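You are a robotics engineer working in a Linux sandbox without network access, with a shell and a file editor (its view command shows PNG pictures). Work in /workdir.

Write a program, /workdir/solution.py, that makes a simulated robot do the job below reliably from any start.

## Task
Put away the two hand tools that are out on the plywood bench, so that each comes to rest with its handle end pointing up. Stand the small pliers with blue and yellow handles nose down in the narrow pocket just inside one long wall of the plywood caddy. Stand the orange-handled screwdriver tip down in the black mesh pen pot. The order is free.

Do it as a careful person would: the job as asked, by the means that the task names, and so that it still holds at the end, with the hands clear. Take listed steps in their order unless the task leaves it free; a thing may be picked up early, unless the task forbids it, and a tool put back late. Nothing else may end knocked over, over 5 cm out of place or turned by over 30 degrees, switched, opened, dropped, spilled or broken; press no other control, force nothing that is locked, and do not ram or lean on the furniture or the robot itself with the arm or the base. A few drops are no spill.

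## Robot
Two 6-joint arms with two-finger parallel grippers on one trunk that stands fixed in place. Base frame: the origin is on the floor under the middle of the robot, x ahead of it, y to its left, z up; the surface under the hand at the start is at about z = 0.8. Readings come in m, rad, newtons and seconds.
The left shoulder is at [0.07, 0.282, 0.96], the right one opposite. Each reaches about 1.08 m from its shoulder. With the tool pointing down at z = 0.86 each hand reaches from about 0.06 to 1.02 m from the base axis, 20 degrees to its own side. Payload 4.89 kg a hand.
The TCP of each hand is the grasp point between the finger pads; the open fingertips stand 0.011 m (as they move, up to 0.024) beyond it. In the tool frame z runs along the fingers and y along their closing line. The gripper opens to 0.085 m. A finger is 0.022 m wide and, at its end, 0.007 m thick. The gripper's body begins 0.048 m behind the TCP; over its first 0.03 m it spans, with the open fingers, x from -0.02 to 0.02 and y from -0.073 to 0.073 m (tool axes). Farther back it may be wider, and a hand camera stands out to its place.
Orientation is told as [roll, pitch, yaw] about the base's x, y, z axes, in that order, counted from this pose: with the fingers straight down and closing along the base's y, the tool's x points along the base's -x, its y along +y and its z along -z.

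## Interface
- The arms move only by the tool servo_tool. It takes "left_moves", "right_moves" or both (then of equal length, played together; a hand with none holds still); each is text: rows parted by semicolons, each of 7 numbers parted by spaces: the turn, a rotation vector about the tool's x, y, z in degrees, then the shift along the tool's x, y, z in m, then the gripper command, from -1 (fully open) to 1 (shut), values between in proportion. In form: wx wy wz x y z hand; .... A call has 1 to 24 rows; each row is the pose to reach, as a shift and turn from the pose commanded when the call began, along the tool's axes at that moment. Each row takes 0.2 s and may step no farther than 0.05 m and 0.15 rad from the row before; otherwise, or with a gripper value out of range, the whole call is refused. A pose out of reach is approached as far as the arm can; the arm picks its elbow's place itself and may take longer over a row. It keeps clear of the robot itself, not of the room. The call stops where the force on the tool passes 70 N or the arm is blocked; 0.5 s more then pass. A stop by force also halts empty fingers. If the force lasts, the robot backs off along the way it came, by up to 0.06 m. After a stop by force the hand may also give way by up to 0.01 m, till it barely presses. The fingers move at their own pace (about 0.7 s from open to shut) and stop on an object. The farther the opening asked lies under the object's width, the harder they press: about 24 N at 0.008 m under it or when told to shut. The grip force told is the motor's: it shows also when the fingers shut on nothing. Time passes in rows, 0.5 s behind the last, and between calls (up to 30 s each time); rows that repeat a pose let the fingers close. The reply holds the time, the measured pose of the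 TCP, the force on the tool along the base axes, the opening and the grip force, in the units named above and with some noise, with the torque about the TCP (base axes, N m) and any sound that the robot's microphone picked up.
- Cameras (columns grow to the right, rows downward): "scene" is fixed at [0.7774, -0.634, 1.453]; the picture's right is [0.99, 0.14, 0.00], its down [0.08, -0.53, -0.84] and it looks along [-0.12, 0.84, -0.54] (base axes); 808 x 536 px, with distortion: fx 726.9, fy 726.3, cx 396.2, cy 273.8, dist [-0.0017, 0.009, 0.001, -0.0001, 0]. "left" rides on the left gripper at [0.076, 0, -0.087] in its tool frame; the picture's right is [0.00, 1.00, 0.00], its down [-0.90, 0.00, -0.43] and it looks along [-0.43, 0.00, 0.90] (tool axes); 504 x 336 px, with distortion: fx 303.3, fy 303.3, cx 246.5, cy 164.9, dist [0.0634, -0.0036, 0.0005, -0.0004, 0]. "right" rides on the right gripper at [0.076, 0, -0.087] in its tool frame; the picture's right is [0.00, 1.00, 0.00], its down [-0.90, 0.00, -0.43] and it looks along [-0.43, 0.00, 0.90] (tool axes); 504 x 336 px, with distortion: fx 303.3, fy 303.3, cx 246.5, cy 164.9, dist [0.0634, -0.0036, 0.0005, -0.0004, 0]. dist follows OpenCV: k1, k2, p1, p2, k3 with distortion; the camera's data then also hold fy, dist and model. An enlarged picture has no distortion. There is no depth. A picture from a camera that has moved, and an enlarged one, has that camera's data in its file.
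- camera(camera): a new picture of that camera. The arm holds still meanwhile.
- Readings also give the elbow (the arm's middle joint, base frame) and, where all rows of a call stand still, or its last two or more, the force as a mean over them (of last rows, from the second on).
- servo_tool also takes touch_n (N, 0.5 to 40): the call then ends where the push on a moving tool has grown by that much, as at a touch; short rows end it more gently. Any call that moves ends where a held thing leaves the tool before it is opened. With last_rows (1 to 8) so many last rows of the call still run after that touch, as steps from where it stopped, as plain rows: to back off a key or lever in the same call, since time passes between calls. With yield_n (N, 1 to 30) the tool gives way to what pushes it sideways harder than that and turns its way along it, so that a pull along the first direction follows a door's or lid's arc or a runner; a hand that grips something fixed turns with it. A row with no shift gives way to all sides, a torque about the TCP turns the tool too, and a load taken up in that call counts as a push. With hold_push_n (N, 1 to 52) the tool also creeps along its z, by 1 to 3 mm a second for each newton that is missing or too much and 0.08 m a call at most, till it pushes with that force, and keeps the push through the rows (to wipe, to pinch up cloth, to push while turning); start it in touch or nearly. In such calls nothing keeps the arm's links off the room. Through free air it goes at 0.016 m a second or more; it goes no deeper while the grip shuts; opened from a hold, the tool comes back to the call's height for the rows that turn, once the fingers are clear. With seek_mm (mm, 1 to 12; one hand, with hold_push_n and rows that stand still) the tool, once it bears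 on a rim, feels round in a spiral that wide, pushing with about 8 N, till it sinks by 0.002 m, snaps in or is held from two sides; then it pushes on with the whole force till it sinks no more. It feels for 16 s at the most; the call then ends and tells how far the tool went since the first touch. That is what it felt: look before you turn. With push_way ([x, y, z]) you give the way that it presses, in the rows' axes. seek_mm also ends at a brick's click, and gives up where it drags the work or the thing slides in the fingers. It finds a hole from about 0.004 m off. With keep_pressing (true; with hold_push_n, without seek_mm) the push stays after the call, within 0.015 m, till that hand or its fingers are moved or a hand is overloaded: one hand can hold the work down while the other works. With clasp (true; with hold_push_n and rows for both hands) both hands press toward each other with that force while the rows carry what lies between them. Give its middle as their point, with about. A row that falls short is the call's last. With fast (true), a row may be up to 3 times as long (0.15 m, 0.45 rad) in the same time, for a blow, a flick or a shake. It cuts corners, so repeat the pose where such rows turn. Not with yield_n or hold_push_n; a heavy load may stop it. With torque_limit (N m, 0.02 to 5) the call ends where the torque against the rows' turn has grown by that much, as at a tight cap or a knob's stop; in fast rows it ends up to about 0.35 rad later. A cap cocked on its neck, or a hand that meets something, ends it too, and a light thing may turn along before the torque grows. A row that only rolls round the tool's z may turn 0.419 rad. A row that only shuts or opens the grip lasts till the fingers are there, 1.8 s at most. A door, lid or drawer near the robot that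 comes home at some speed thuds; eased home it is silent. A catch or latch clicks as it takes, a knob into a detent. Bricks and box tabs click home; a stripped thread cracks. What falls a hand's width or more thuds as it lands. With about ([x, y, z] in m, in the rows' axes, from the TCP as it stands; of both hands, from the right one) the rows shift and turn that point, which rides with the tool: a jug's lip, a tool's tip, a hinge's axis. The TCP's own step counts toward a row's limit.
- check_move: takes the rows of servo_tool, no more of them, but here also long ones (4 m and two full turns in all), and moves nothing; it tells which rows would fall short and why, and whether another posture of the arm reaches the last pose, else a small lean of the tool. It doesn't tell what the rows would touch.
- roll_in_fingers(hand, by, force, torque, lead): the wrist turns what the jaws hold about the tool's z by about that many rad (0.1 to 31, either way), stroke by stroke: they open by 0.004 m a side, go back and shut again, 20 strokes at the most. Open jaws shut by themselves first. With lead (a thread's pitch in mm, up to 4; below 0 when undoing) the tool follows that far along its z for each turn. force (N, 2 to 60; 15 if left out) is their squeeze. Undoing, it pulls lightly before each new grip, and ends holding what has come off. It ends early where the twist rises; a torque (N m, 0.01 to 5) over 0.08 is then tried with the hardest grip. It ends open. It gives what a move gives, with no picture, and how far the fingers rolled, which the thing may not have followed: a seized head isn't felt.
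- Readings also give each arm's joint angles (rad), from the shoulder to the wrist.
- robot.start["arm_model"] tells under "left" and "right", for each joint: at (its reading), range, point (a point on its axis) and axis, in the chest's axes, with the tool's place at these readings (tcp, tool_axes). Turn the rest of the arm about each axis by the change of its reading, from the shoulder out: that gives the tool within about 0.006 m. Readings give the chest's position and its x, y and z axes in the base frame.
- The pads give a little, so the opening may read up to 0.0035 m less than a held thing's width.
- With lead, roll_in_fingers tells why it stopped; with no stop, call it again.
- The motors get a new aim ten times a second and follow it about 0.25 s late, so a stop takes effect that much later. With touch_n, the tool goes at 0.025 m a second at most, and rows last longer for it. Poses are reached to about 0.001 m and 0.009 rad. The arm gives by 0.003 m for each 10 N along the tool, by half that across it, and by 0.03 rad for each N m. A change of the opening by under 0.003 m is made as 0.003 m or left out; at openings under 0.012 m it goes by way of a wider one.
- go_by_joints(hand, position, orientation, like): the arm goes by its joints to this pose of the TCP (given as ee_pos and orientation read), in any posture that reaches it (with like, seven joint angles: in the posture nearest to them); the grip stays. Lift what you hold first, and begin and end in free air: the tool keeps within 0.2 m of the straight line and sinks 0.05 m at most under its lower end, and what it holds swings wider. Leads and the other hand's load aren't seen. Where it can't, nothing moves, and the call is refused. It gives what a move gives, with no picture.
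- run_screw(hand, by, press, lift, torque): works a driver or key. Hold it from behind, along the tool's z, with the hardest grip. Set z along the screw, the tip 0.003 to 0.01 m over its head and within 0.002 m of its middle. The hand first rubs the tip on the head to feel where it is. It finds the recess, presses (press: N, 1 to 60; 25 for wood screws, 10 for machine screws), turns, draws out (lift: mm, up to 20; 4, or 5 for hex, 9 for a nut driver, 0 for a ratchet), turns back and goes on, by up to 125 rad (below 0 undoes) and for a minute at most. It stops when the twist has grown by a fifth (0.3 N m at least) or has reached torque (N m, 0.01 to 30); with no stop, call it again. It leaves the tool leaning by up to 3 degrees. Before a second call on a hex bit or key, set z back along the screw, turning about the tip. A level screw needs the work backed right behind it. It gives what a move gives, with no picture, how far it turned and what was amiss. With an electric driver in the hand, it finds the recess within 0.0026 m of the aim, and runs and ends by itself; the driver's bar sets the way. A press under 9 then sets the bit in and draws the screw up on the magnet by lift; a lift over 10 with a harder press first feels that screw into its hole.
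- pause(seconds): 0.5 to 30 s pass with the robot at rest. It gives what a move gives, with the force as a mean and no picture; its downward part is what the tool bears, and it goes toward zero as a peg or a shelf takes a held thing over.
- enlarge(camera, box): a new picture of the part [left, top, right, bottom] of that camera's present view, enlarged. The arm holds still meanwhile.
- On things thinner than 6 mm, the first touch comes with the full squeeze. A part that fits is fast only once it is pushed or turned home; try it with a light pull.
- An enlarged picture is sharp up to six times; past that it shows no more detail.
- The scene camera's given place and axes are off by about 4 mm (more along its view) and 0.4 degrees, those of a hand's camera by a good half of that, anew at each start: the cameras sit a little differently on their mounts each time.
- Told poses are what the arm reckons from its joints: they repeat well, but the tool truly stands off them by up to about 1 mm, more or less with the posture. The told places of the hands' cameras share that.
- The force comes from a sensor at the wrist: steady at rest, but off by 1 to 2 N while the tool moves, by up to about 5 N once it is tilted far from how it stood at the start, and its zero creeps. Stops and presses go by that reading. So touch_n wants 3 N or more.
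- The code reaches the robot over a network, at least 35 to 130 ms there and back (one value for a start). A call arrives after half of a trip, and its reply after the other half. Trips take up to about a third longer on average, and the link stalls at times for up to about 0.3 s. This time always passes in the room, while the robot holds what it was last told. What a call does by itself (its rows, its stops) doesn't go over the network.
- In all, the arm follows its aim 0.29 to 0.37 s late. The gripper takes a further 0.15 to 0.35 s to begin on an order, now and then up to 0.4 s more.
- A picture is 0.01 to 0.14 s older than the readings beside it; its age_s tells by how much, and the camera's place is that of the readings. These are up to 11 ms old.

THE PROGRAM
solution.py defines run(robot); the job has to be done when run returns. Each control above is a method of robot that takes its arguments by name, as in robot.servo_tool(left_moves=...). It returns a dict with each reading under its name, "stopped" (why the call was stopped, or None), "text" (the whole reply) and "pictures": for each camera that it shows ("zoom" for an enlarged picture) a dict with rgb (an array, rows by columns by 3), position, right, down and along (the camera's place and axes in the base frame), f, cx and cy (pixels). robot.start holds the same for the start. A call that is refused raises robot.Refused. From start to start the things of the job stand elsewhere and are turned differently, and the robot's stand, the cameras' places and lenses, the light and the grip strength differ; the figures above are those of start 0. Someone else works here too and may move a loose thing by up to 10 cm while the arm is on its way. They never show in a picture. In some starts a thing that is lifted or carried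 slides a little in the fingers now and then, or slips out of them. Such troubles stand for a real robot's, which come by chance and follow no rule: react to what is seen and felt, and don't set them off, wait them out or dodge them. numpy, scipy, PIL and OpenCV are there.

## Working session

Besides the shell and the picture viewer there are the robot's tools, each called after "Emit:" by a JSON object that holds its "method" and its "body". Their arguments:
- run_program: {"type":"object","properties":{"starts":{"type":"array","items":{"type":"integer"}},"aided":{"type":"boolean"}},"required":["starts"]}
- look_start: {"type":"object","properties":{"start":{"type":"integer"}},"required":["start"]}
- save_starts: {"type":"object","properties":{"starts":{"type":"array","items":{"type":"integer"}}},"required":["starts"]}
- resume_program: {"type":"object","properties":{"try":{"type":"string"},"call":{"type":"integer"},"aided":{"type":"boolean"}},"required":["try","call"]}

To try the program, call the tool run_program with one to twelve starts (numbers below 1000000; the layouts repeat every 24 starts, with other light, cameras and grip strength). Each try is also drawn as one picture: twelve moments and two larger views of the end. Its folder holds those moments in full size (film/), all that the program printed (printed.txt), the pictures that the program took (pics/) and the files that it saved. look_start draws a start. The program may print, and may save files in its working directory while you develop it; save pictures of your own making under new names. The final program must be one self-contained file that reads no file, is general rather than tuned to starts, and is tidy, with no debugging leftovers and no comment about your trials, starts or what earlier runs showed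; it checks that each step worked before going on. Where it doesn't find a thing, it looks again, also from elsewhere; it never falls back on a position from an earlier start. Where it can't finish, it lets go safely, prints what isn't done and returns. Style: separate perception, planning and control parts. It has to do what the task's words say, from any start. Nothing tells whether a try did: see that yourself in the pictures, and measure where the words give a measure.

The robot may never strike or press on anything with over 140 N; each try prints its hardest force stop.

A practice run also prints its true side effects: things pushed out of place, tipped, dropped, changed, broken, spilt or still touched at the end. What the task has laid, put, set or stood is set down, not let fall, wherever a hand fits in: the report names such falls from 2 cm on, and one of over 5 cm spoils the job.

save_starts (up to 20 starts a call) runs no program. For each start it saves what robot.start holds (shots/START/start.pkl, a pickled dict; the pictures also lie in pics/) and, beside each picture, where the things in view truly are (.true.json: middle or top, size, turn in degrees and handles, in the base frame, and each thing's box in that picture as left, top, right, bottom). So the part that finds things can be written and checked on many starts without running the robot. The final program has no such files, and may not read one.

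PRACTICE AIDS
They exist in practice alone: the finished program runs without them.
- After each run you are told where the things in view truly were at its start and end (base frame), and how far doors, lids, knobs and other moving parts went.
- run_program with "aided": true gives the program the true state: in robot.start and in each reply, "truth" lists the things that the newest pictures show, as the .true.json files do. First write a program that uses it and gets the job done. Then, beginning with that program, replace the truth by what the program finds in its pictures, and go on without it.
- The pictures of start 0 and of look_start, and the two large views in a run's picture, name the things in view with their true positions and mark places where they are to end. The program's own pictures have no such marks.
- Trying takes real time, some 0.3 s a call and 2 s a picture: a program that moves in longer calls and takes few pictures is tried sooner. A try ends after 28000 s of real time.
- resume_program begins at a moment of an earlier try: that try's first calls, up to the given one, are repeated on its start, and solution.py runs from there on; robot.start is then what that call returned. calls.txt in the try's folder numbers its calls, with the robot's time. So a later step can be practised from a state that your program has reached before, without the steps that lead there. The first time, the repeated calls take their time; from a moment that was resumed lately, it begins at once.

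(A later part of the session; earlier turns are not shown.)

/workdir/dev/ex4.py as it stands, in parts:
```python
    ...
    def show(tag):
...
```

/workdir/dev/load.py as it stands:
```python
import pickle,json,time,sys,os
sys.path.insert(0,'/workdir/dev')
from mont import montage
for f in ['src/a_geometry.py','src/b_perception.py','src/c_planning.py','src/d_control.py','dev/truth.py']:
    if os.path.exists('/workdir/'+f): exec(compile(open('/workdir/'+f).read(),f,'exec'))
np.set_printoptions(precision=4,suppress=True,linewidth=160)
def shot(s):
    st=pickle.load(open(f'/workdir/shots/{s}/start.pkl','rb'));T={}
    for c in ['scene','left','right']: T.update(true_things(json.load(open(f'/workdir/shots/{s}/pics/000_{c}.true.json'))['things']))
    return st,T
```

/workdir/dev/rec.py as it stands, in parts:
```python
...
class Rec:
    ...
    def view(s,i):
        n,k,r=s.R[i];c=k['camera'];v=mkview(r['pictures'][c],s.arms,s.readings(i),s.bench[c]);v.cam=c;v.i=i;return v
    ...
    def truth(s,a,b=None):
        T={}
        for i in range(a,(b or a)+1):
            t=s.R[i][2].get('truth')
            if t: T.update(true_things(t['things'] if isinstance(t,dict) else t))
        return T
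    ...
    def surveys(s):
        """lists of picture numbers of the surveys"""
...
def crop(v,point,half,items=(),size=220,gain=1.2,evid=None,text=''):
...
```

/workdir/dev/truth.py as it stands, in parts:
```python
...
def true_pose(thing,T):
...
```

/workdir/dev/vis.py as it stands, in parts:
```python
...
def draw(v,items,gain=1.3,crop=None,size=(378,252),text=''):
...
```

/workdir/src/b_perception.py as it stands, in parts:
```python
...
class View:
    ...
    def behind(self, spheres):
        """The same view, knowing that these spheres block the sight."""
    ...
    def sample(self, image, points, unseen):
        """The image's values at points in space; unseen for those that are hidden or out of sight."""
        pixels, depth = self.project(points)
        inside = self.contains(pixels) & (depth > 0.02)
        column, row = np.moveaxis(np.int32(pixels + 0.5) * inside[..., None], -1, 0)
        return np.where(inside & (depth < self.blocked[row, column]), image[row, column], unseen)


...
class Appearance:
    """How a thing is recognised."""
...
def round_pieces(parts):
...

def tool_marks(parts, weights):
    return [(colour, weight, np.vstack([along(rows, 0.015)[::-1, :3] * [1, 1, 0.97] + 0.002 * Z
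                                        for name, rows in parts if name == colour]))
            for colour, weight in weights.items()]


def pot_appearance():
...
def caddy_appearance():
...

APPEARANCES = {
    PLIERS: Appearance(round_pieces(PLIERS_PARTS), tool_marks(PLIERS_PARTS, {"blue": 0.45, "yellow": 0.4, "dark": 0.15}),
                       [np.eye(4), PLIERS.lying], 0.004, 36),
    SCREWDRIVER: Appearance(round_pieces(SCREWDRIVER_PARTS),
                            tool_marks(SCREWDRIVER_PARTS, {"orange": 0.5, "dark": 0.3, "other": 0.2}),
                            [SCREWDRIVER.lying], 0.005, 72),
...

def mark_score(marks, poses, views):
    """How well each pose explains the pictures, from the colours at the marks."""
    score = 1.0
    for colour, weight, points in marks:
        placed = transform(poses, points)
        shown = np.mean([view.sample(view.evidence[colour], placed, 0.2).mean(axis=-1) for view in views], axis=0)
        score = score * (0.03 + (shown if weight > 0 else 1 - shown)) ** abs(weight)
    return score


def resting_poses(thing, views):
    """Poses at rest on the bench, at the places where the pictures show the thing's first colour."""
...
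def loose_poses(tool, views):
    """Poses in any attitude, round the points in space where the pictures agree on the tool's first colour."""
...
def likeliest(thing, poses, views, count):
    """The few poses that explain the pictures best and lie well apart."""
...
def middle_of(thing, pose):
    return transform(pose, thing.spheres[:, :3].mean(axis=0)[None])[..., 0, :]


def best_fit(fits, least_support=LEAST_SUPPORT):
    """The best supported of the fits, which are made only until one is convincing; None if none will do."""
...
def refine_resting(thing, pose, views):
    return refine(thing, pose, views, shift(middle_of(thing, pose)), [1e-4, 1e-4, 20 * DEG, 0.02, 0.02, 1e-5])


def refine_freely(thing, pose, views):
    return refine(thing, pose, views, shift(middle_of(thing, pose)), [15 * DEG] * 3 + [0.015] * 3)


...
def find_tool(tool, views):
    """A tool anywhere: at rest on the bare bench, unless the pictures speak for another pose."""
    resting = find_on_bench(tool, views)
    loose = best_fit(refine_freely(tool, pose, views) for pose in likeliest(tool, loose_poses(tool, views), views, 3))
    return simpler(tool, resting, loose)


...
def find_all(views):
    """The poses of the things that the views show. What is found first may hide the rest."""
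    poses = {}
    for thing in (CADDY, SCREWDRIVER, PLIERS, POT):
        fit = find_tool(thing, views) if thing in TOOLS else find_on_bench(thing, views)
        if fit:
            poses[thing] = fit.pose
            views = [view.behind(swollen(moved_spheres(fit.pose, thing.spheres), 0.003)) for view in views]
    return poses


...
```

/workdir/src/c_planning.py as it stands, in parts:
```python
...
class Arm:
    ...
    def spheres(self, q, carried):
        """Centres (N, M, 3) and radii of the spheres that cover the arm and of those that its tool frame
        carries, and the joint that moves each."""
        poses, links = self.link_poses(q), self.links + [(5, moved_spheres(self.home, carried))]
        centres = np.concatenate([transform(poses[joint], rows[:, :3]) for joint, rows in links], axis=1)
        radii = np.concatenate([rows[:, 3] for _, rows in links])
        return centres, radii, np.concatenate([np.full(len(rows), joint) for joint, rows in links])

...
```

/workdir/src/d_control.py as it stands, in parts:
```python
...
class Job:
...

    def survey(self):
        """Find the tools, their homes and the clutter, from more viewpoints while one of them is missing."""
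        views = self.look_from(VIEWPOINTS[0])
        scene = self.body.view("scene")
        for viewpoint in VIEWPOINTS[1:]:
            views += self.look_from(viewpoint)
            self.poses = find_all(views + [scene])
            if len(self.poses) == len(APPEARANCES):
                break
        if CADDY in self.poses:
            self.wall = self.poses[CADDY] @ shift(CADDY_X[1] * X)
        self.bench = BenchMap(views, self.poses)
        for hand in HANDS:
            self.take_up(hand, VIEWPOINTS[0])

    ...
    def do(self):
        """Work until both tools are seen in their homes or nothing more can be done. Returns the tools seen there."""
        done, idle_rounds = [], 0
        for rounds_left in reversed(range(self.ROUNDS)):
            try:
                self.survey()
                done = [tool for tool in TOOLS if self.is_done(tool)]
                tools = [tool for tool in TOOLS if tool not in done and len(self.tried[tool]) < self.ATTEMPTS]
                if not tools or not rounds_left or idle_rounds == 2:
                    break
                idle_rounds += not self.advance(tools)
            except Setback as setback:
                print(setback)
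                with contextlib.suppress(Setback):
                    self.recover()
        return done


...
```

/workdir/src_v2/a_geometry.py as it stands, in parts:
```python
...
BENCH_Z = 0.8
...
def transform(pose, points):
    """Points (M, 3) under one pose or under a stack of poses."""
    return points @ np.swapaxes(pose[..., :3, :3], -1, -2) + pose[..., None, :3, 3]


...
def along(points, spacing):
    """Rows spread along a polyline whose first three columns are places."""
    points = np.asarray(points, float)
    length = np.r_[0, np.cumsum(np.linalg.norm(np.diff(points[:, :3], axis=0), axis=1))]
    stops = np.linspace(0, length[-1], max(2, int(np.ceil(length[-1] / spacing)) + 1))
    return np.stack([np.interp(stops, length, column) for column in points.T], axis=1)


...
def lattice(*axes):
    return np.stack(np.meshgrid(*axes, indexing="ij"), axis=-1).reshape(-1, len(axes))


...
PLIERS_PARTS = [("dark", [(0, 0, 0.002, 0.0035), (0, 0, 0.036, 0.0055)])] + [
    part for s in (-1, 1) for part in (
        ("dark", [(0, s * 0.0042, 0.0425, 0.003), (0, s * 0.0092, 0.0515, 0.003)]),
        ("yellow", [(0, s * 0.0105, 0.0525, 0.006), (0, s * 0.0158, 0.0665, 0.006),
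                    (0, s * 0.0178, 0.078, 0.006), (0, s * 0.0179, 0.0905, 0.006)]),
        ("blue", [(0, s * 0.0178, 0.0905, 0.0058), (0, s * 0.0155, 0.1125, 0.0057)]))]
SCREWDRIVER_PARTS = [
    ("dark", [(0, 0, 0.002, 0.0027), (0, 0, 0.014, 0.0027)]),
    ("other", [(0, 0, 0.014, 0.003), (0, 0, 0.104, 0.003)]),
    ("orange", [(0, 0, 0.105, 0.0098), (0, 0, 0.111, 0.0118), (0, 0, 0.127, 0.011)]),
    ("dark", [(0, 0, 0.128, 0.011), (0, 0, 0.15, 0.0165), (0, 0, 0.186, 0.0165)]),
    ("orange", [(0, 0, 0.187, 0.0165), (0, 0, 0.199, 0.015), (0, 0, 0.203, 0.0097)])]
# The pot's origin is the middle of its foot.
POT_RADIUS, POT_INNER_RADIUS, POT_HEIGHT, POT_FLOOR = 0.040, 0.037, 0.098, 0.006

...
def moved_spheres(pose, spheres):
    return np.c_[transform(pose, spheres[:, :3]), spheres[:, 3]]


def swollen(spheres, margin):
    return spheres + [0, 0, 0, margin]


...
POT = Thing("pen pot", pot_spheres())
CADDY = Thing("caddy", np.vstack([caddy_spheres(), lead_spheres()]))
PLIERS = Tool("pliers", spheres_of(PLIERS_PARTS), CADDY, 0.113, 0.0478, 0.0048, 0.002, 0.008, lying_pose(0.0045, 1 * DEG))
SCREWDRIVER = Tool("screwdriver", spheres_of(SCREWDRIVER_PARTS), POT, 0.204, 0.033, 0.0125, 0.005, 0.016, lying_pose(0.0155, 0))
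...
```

```bash
cd /workdir && cat > /tmp/a.py <<'E'
exec(open('/workdir/dev/rec.py').read())
R=Rec('014_start32')
L=R.surveys()[2];print(L)
views=[R.view(i) for i in L];T=R.truth(1,max(L))
tp=true_pose(SCREWDRIVER,T)
ims=[draw(v,[(SCREWDRIVER,tp)],size=(504,336),text=f'{v.cam} {v.i}') for v in views]
while len(ims)%3: ims.append(ims[0]*0)
cv2.imwrite('dev/m1.png',np.vstack([np.hstack(ims[i:i+3]) for i in range(0,len(ims),3)]))
print(mark_score(APPEARANCES[SCREWDRIVER].marks,tp[None],views))
f=refine_resting(SCREWDRIVER,tp,views);print(f.support,f.extent)
P=resting_poses(SCREWDRIVER,views)
print(np.linalg.norm(P[:,:3,3]-tp[:3,3],axis=1).min())
for g in likeliest(SCREWDRIVER,P,views,4): print(g[:3,3],g[:3,2],mark_score(APPEARANCES[SCREWDRIVER].marks,g[None],views))
E
python /tmp/a.py
```

```text
[60, 58, 59, 63, 64]
[0.3448]
0.7915995012338662 1.5249762850373352
0.0009355090620391763
[0.9447 0.5991 0.8155] [-0.9962  0.0872  0.    ] [0.4929]
[0.7776 0.4691 0.8155] [0.2588 0.9659 0.    ] [0.4836]
[0.9483 0.6417 0.8155] [-0.9848 -0.1736  0.    ] [0.477]
[0.6417 0.6417 0.8155] [ 0.9848 -0.1736  0.    ] [0.4709]
```

View /workdir/dev/m1.png

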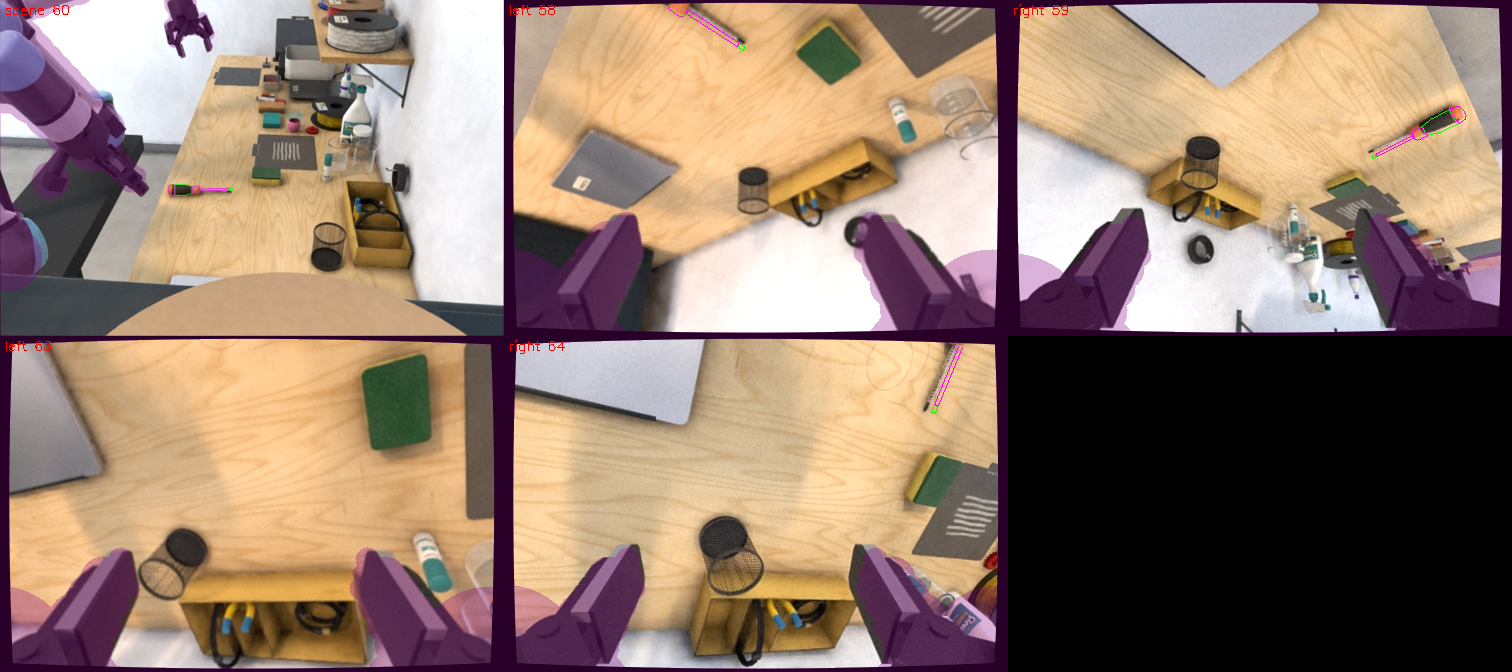

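```bash
cd /workdir && cat >> /tmp/a.py <<'E'
for P in (tp,likeliest(SCREWDRIVER,P,views,4)[0],likeliest(SCREWDRIVER,P,views,4)[1]):
  for colour,w,pts in APPEARANCES[SCREWDRIVER].marks:
    print(colour,[v.sample(v.evidence[colour],transform(P,pts),np.nan).round(1).tolist() for v in views])
ims=[cv2.resize(ev(v),(504,336)) for v in views[:3]]
cv2.imwrite('dev/m1.png',np.hstack(ims))
E
python /tmp/a.py | tail -9 | sed 's/\([0-9]\.[0-9]\)[0-9]*/\1/g; s/nan/-/g; s/, / /g'
```

```text
orange [[1.0 1.0 0.0 1.0 0.8 0.0] [- 1.0 0.1 - - -] [0.0 1.0 0.8 0.5 1.0 0.8] [- - - - - -] [- - 0.8 - - -]]
dark [[0.0 0.0 1.0 1.0 1.0 1.0 0.0] [0.0 0.0 - - - - -] [0.0 0.0 0.0 1.0 1.0 1.0 0.6] [- - - - - - -] [0.0 0.0 - - - - -]]
other [[0.2 0.5 0.1 0.3 0.0 0.0 0.0] [0.0 0.0 0.0 0.0 0.0 0.0 0.0] [1.0 0.0 0.0 0.0 0.0 0.0 0.0] [- - - - - - -] [1.0 0.0 0.0 0.0 0.0 0.0 0.0]]
orange [[1.0 1.0 1.0 1.0 1.0 1.0] [- - - - - -] [1.0 1.0 1.0 - - 0.0] [- - - - - -] [1.0 1.0 1.0 - - -]]
dark [[0.0 0.6 1.0 0.3 0.2 0.8 0.6] [- - - - - - -] [0.2 0.6 1.0 1.0 1.0 1.0 1.0] [- - - - - - -] [- - - - - - 0.6]]
other [[1.0 0.0 0.0 0.0 0.0 0.0 1.0] [- - - - - - -] [1.0 1.0 0.6 1.0 1.0 1.0 0.5] [- - - - - - -] [1.0 0.0 1.0 1.0 1.0 - -]]
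orange [[1.0 0.0 0.0 0.0 1.0 1.0] [- - - - - -] [1.0 1.0 1.0 0.0 0.0 0.0] [- - - - - -] [1.0 1.0 1.0 - - -]]
dark [[0.6 0.6 0.0 0.6 0.6 0.5 0.0] [0.6 0.6 - - - - -] [0.6 0.6 1.0 1.0 1.0 1.0 1.0] [- - - - - - -] [0.6 0.6 - - - 0.6 0.5]]
other [[0.0 1.0 1.0 1.0 1.0 1.0 1.0] [- - - - - - 1.0] [1.0 0.1 0.3 1.0 1.0 1.0 1.0] [- - - - - - -] [1.0 0.0 0.8 1.0 1.0 1.0 0.8]]
```

View /workdir/dev/m1.png

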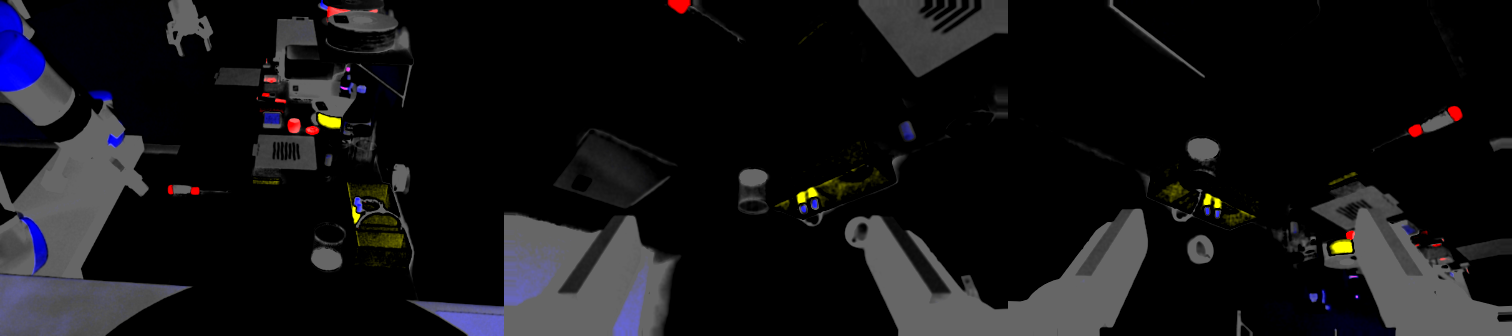

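```bash
cd /workdir && cat dev/t4.py; cat > dev/t9.py <<'E'
# margin of the true candidate over false ones, for variants of the mark score
exec(open('/workdir/dev/rec.py').read())
def scoreB(marks,poses,views,w0=1.0):
    score=1.0
    for colour,weight,points in marks:
        placed=transform(poses,points)
        s=np.array([v.sample(v.evidence[colour],placed,np.nan) for v in views])
        seen=~np.isnan(s)
        shown=((np.nansum(s,axis=0)+0.2*w0)/(seen.sum(axis=0)+w0)).mean(axis=-1)
        score=score*(0.03+(shown if weight>0 else 1-shown))**abs(weight)
    return score
ax=lambda zs:np.array([(0,0,z) for z in zs],float)
side=lambda zs,y:np.array([(0,s*y,z) for z in zs for s in(-1,1)],float)
SM=[("orange",0.35,ax([0.194,0.19])),("orange",0.35,ax([0.111,0.12])),("dark",0.3,ax([0.145,0.158,0.171])),
    ("orange",-0.7,np.vstack([side([0.115,0.194],0.032),ax([0.08,0.158,0.228])]))]
PM=APPEARANCES[PLIERS].marks
res={}
for name in sys.argv[1:]:
    try: R=Rec(name)
    except Exception as e: continue
    for L in R.surveys():
        if len(L)<5: continue
        views=[R.view(i) for i in L];T=R.truth(1,max(L))
        for thing in (SCREWDRIVER,POT,CADDY,PLIERS):
            try:
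                if thing is SCREWDRIVER and abs(T['cross screwdriver']['centre'][2]-0.815)>0.003: continue
                if thing is PLIERS: c=np.array(T['small pliers']['centre'])
                else: c=middle_of(thing,true_pose(thing,T))
            except KeyError: continue
            P=resting_poses(thing,views);d=np.linalg.norm((middle_of(thing,P)-c)[:,:2],axis=1)
            m=APPEARANCES[thing].marks
            for key,f,mm in [('A',mark_score,m),('B',scoreB,m)]+([('C',scoreB,SM)] if thing is SCREWDRIVER else []):
                s=f(mm,P,views);t=s[d<0.025].max(initial=0);fa=s[d>(0.12 if thing is SCREWDRIVER else 0.06)].max(initial=1e-3)
                res.setdefault((thing.name,key),[]).append((t/fa,t,name,L[0]))
for k,v in res.items():
    v.sort();print(k,len(v),'median %.2f'%v[len(v)//2][0],'min t %.2f'%min(x[1] for x in v),[(round(float(a),2),round(float(b),2),c[4:],d) for a,b,c,d in v[:4]])
E
time python dev/t9.py $(ls runs | grep -E '^(010|014)')
```

```text
exec(open('/workdir/dev/rec.py').read())
import glob
def true_any(thing,T):
    """(a point on the tool, axis)"""
    if thing is PLIERS:
        c=np.array(T['small pliers']['centre']);return c,None
    t=T['cross screwdriver'];c=np.array(t['centre']);return c,unit(np.array(t['handles'][0])-c)
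_simpler=simpler
def simpler(tool,resting,loose):
    r=_simpler(tool,resting,loose)
    def d(f):
        if f is None: return 'None'
        c,ax=true_any(tool,T);m=transform(f.pose,np.array([[0,0,tool.length/2]]))[0]
        return f"{f.support:.2f} e={np.round((m-c)*1000).astype(int)} lean={np.degrees(np.arccos(f.pose[2,2])):.0f}"+('' if ax is None else f" a={np.degrees(np.arccos(np.clip(ax@f.pose[:3,2],-1,1))):.0f}")
    print(f"   {tool.name[:6]} {'R' if r is resting else 'L'} rest: {d(resting)} | loose: {d(loose)}")
    return r
_fob=find_on_bench
def find_on_bench(thing,views):
    f=_fob(thing,views)
    if thing not in TOOLS: print('  ',thing.name,f and (round(f.support,2),err(thing,f.pose,true_pose(thing,T))[[0,1,5]]),end='\n' if thing is POT else '')
    return f
for d in sys.argv[1:]:
    name,*ks=d.split(':');r=Rec(name);S=r.surveys()
    for k in map(int,ks):
        L=S[k][:5];V=[r.view(i) for i in L];T=r.truth(0,L[-1]);t=time.time();print(name,k,L[0]);find_all(V)
('screwdriver', 'A') 56 median 1.32 min t 0.39 [(0.8, 0.39, 'start32', 60), (0.84, 0.4, 'start32', 69), (0.87, 0.41, 'start32', 78), (1.09, 0.53, 'start32', 40)]
('screwdriver', 'B') 56 median 0.94 min t 0.47 [(0.73, 0.47, 'start32', 60), (0.76, 0.48, 'start32', 69), (0.78, 0.49, 'start32', 78), (0.83, 0.53, 'start32', 40)]
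('screwdriver', 'C') 56 median 1.49 min t 0.65 [(1.19, 0.7, 'start32', 69), (1.19, 0.69, 'start28', 67), (1.21, 0.69, 'start29', 58), (1.21, 0.71, 'start32', 60)]
('pen pot', 'A') 79 median 1.76 min t 0.65 [(1.46, 0.65, 'start24', 5), (1.48, 0.72, 'start40', 71), (1.49, 0.67, 'start36', 86), (1.5, 0.68, 'start28', 100)]
('pen pot', 'B') 79 median 1.50 min t 0.57 [(1.24, 0.57, 'start24', 5), (1.28, 0.64, 'start42', 61), (1.3, 0.64, 'start42', 104), (1.31, 0.63, 'start42', 5)]
('caddy', 'A') 79 median 1.48 min t 0.58 [(1.24, 0.63, 'start29', 99), (1.27, 0.63, 'start45', 27), (1.27, 0.58, 'start44', 105), (1.27, 0.62, 'start45', 69)]
('caddy', 'B') 79 median 1.45 min t 0.54 [(1.26, 0.61, 'start45', 27), (1.27, 0.6, 'start45', 48), (1.27, 0.61, 'start45', 5), (1.27, 0.56, 'start44', 105)]
('pliers', 'A') 79 median 1.79 min t 0.31 [(1.24, 0.31, 'start44', 105), (1.4, 0.34, 'start29', 35), (1.4, 0.38, 'start42', 61), (1.4, 0.35, 'start45', 48)]
('pliers', 'B') 79 median 1.75 min t 0.33 [(1.25, 0.33, 'start44', 105), (1.35, 0.33, 'start45', 48), (1.36, 0.4, 'start42', 61), (1.38, 0.36, 'start29', 35)]
real	3m59.909s
user	4m9.454s
sys	0m3.639s
```

```bash
cd /workdir && python - <<'E'
s=open('dev/t9.py').read()
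s=s.replace("for thing in (SCREWDRIVER,POT,CADDY,PLIERS):","for thing in (SCREWDRIVER,):")
s=s.replace("[('A',mark_score,m),('B',scoreB,m)]+([('C',scoreB,SM)] if thing is SCREWDRIVER else [])","[('A+SM',mark_score,SM),('A+SM2',mark_score,SM2),('A+SM3',mark_score,SM3),('B2+SM2',lambda *a:scoreB(*a,2.0),SM2)]")
s=s.replace("PM=",'''SM2=SM[:3]+[("orange",-1.0,side([0.115,0.194],0.028)),("orange",-0.5,ax([0.08,0.158,0.228]))]
SM3=SM2+[("dark",-0.5,side([0.158],0.034))]
PM=''')
open('dev/t9b.py','w').write(s)
E
time python dev/t9b.py $(ls runs | grep -E '^(010|014)')
```

```text
('screwdriver', 'A+SM') 56 median 2.16 min t 0.53 [(1.21, 0.53, 'start32', 69), (1.22, 0.53, 'start32', 60), (1.22, 0.54, 'start32', 78), (1.46, 0.63, 'start28', 67)]
('screwdriver', 'A+SM2') 56 median 2.45 min t 0.46 [(1.24, 0.46, 'start32', 69), (1.25, 0.48, 'start32', 60), (1.32, 0.48, 'start32', 78), (1.76, 0.61, 'start28', 67)]
('screwdriver', 'A+SM3') 56 median 2.59 min t 0.45 [(1.3, 0.45, 'start32', 60), (1.32, 0.45, 'start32', 69), (1.42, 0.46, 'start32', 78), (1.85, 0.58, 'start28', 67)]
('screwdriver', 'B2+SM2') 56 median 1.76 min t 0.51 [(1.25, 0.51, 'start32', 69), (1.31, 0.53, 'start32', 60), (1.34, 0.53, 'start32', 78), (1.44, 0.55, 'start28', 67)]
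real	0m37.556s
user	0m37.803s
sys	0m1.148s
```

```bash
cd /workdir && cat > /tmp/a.py <<'E'
exec(open('/workdir/dev/rec.py').read())
R=Rec('014_start26')
for i in (90,93,94,97,98,101,102,103,104,105,106):
    T=R.truth(1,i);print(i,T['pen pot']['centre'],T['cross screwdriver']['centre'],T['cross screwdriver']['handles'],T['cross screwdriver']['tilt'])
ims=[]
for i in (91,92,93,95,96,97):
    v=R.view(i);ims.append(crop(v,[0.79,-0.14,0.92],0.16,size=336,text=f'{v.cam} {i}'))
cv2.imwrite('dev/m1.png',np.vstack([np.hstack(ims[:3]),np.hstack(ims[3:])]))
E
python /tmp/a.py
```

```text
90 [0.791, -0.134, 0.849] [0.799, -0.171, 1.018] [[0.805, -0.185, 1.072]] 75
93 [0.791, -0.134, 0.849] [0.799, -0.171, 1.018] [[0.805, -0.185, 1.072]] 75
94 [0.793, -0.137, 0.849] [0.801, -0.174, 0.947] [[0.806, -0.186, 1.002]] 78
97 [0.793, -0.137, 0.849] [0.801, -0.174, 0.947] [[0.806, -0.186, 1.002]] 78
98 [0.794, -0.142, 0.849] [0.803, -0.179, 0.948] [[0.808, -0.191, 1.003]] 77
101 [0.794, -0.142, 0.849] [0.803, -0.179, 0.948] [[0.808, -0.191, 1.003]] 77
102 [0.795, -0.147, 0.849] [0.803, -0.18, 0.922] [[0.808, -0.193, 0.977]] 77
103 [0.796, -0.151, 0.849] [0.803, -0.181, 0.906] [[0.807, -0.194, 0.96]] 77
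104 [0.796, -0.151, 0.849] [0.803, -0.181, 0.906] [[0.807, -0.194, 0.96]] 77
105 [0.796, -0.151, 0.849] [0.803, -0.181, 0.906] [[0.807, -0.194, 0.96]] 77
106 [0.796, -0.151, 0.849] [0.803, -0.181, 0.906] [[0.807, -0.194, 0.96]] 77
```

View /workdir/dev/m1.png

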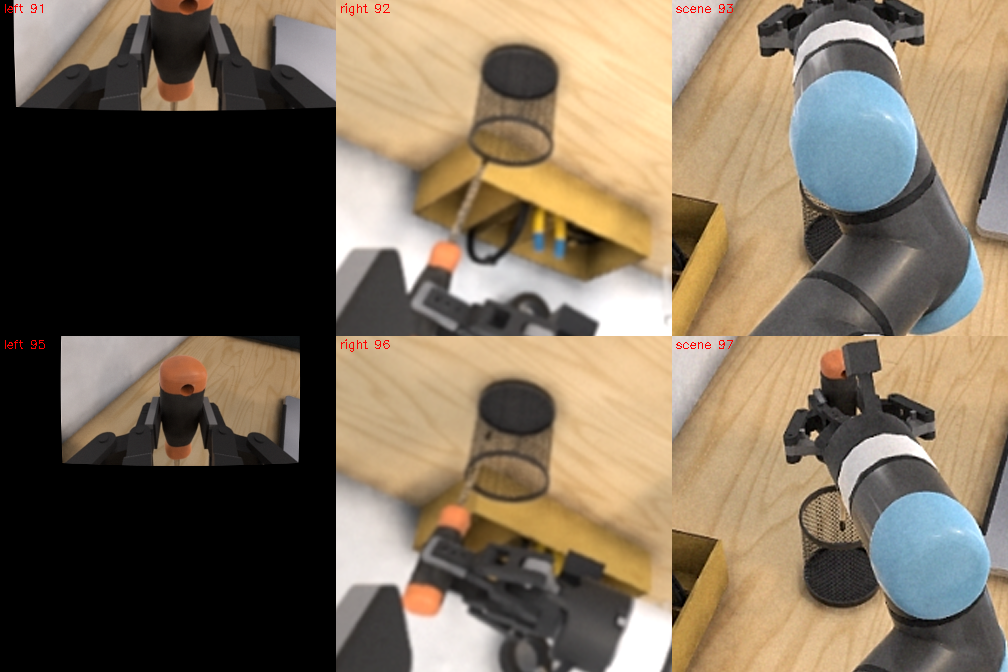

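```bash
cd /workdir && grep -n POT_INNER src/*.py; cat > dev/sub.py <<'E'
def sub(f,a,b,n=1):
    s=open(f).read(); assert s.count(a)>=1,(f,a); open(f,'w').write(s.replace(a,b) if n==0 else s.replace(a,b,n))
A='/workdir/src/a_geometry.py';B='/workdir/src/b_perception.py';C='/workdir/src/c_planning.py';D='/workdir/src/d_control.py'
E
python - <<'E'
exec(open('/workdir/dev/sub.py').read())
sub(A,'0.040, 0.037, 0.098, 0.006','0.040, 0.033, 0.098, 0.006')
sub(B,'''def tool_marks(parts, weights):
    return [(colour, weight, np.vstack([along(rows, 0.015)[::-1, :3] * [1, 1, 0.97] + 0.002 * Z
                                        for name, rows in parts if name == colour]))
            for colour, weight in weights.items()]
''','''def pliers_appearance():
    marks = [(colour, weight, np.vstack([along(rows, 0.015)[::-1, :3] * [1, 1, 0.97] + 0.002 * Z
                                         for name, rows in PLIERS_PARTS if name == colour]))
             for colour, weight in (("blue", 0.45), ("yellow", 0.4), ("dark", 0.15))]
    return Appearance(round_pieces(PLIERS_PARTS), marks, [np.eye(4), PLIERS.lying], 0.004, 36)


def screwdriver_appearance():
    marks = [("orange", 0.35, np.outer([0.194, 0.19], Z)), ("orange", 0.35, np.outer([0.111, 0.12], Z)),
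             ("dark", 0.3, np.outer([0.145, 0.158, 0.171], Z)), ("orange", -0.5, np.outer([0.08, 0.158, 0.228], Z)),
             ("orange", -1.0, lattice([0], [-0.028, 0.028], [0.115, 0.194]))]
    return Appearance(round_pieces(SCREWDRIVER_PARTS), marks, [SCREWDRIVER.lying], 0.005, 72)
''')
s=open(B).read();i=s.index('APPEARANCES = {');j=s.index('def mark_score')
s=s[:i]+'''APPEARANCES = {PLIERS: pliers_appearance(), SCREWDRIVER: screwdriver_appearance(), POT: pot_appearance(), CADDY: caddy_appearance()}


'''+s[j:];open(B,'w').write(s)
sub(B,'''    loose = best_fit(refine_freely(tool, pose, views) for pose in likeliest(tool, loose_poses(tool, views), views, 3))
''','''    fits = (refine_freely(tool, pose, views) for pose in likeliest(tool, loose_poses(tool, views), views, 3))
    loose = best_fit(fit for fit in fits if transform(fit.pose, tool.spheres[:, :3])[:, 2].min() > BENCH_Z - 0.02)
''')
sub(B,'''    """The poses of the things that the views show. What is found first may hide the rest."""
    poses = {}
''','''    """Fits for the things that the views show. What is found first may hide the rest."""
    fits = {}
''')
sub(B,'''            poses[thing] = fit.pose
            views = [view.behind(swollen(moved_spheres(fit.pose, thing.spheres), 0.003)) for view in views]
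    return poses
''','''            fits[thing] = fit
            views = [view.behind(swollen(moved_spheres(fit.pose, thing.spheres), 0.003)) for view in views]
    return fits


def are_convincing(fits):
    return all(thing in fits and fits[thing].support > look.least_support + 0.15 for thing, look in APPEARANCES.items())
''')
sub(D,'''    def survey(self):
        """Find the tools, their homes and the clutter, from more viewpoints while one of them is missing."""''',
'''    def survey(self, thorough):
        """Find the tools, their homes and the clutter: from all viewpoints, or from as few as leave no doubt."""''')
sub(D,'''            self.poses = find_all(views + [scene])
            if len(self.poses) == len(APPEARANCES):
                break
''','''            fits = find_all(views + [scene])
            self.poses = {thing: fit.pose for thing, fit in fits.items()}
            if are_convincing(fits) and not thorough:
                break
''')
sub(D,'self.survey()','self.survey(thorough=idle_rounds > 0)')
E
./build.sh; sed -i 's/^def find_on_bench(thing,views):/def find_on_bench(thing,views,near=None):/' dev/t4.py; python dev/t4.py 014_start32:2 014_start26:3 010_start25:2:3 010_start29:1:2 | cut -c1-170
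```

```text
src/a_geometry.py:126:POT_RADIUS, POT_INNER_RADIUS, POT_HEIGHT, POT_FLOOR = 0.040, 0.037, 0.098, 0.006
src/c_planning.py:290:    foot = POT_INNER_RADIUS - 0.003 + overlap - (POT_HEIGHT - POT_FLOOR) * np.tan(lean)
built
014_start32 2 60
   caddy (0.52, array([-2.1,  0.1, -0.4]))   screwd R rest: 0.79 e=[ 1 -3  0] lean=90 a=3 | loose: None
   pliers R rest: 0.75 e=[ 1 13 -5] lean=0 | loose: 0.77 e=[-6  6 -3] lean=12
   pen pot (0.58, array([-1.5, -1.7,  0. ]))
014_start26 3 112
   caddy (0.48, array([-5.1, -4. , -0.2]))   screwd L rest: None | loose: 0.61 e=[-1 -6 -4] lean=11 a=4
   pliers R rest: 0.75 e=[-3 -7 -4] lean=0 | loose: 0.77 e=[ -4 -12  -5] lean=6
   pen pot (0.65, array([-4.7, -1.6, -0. ]))
010_start25 2 58
   caddy (0.52, array([-3.5, -3. ,  0. ]))   screwd R rest: 0.87 e=[-7 -3  7] lean=90 a=8 | loose: 0.87 e=[-3 -3  0] lean=88 a=5
   pliers R rest: 0.73 e=[ 0 -8 -3] lean=0 | loose: 0.70 e=[ -7 -12  -1] lean=11
   pen pot (0.77, array([-3. , -2.4,  0. ]))
010_start25 3 81
   caddy (0.51, array([-3.4, -2.9, -0.1]))   screwd R rest: 0.84 e=[-5 -4  7] lean=90 a=7 | loose: 0.89 e=[ 0 -3  0] lean=87 a=5
   pliers R rest: 0.73 e=[ 1 -7 -3] lean=0 | loose: 0.78 e=[ -6 -12  -1] lean=10
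   pen pot (0.76, array([-2.8, -2.2, -0. ]))
010_start29 1 35
   caddy (0.44, array([-1. ,  1.8,  0. ]))   screwd R rest: 0.72 e=[-2  1  0] lean=90 a=1 | loose: 0.82 e=[ 1 -1 -8] lean=87 a=3
   pliers R rest: 0.65 e=[ 3 12 -4] lean=0 | loose: 0.70 e=[-2 10 -5] lean=5
   pen pot (0.53, array([-1.3,  0.2,  0. ]))
010_start29 2 58
   caddy (0.45, array([-1.1,  2.4, -0.1]))   screwd L rest: 0.71 e=[0 4 2] lean=90 a=5 | loose: 0.85 e=[ 2  2 -4] lean=86 a=4
   pliers R rest: 0.61 e=[ 3 12 -4] lean=0 | loose: 0.63 e=[-3  9 -5] lean=8
   pen pot (0.51, array([-1.2,  0.8,  0. ]))
```

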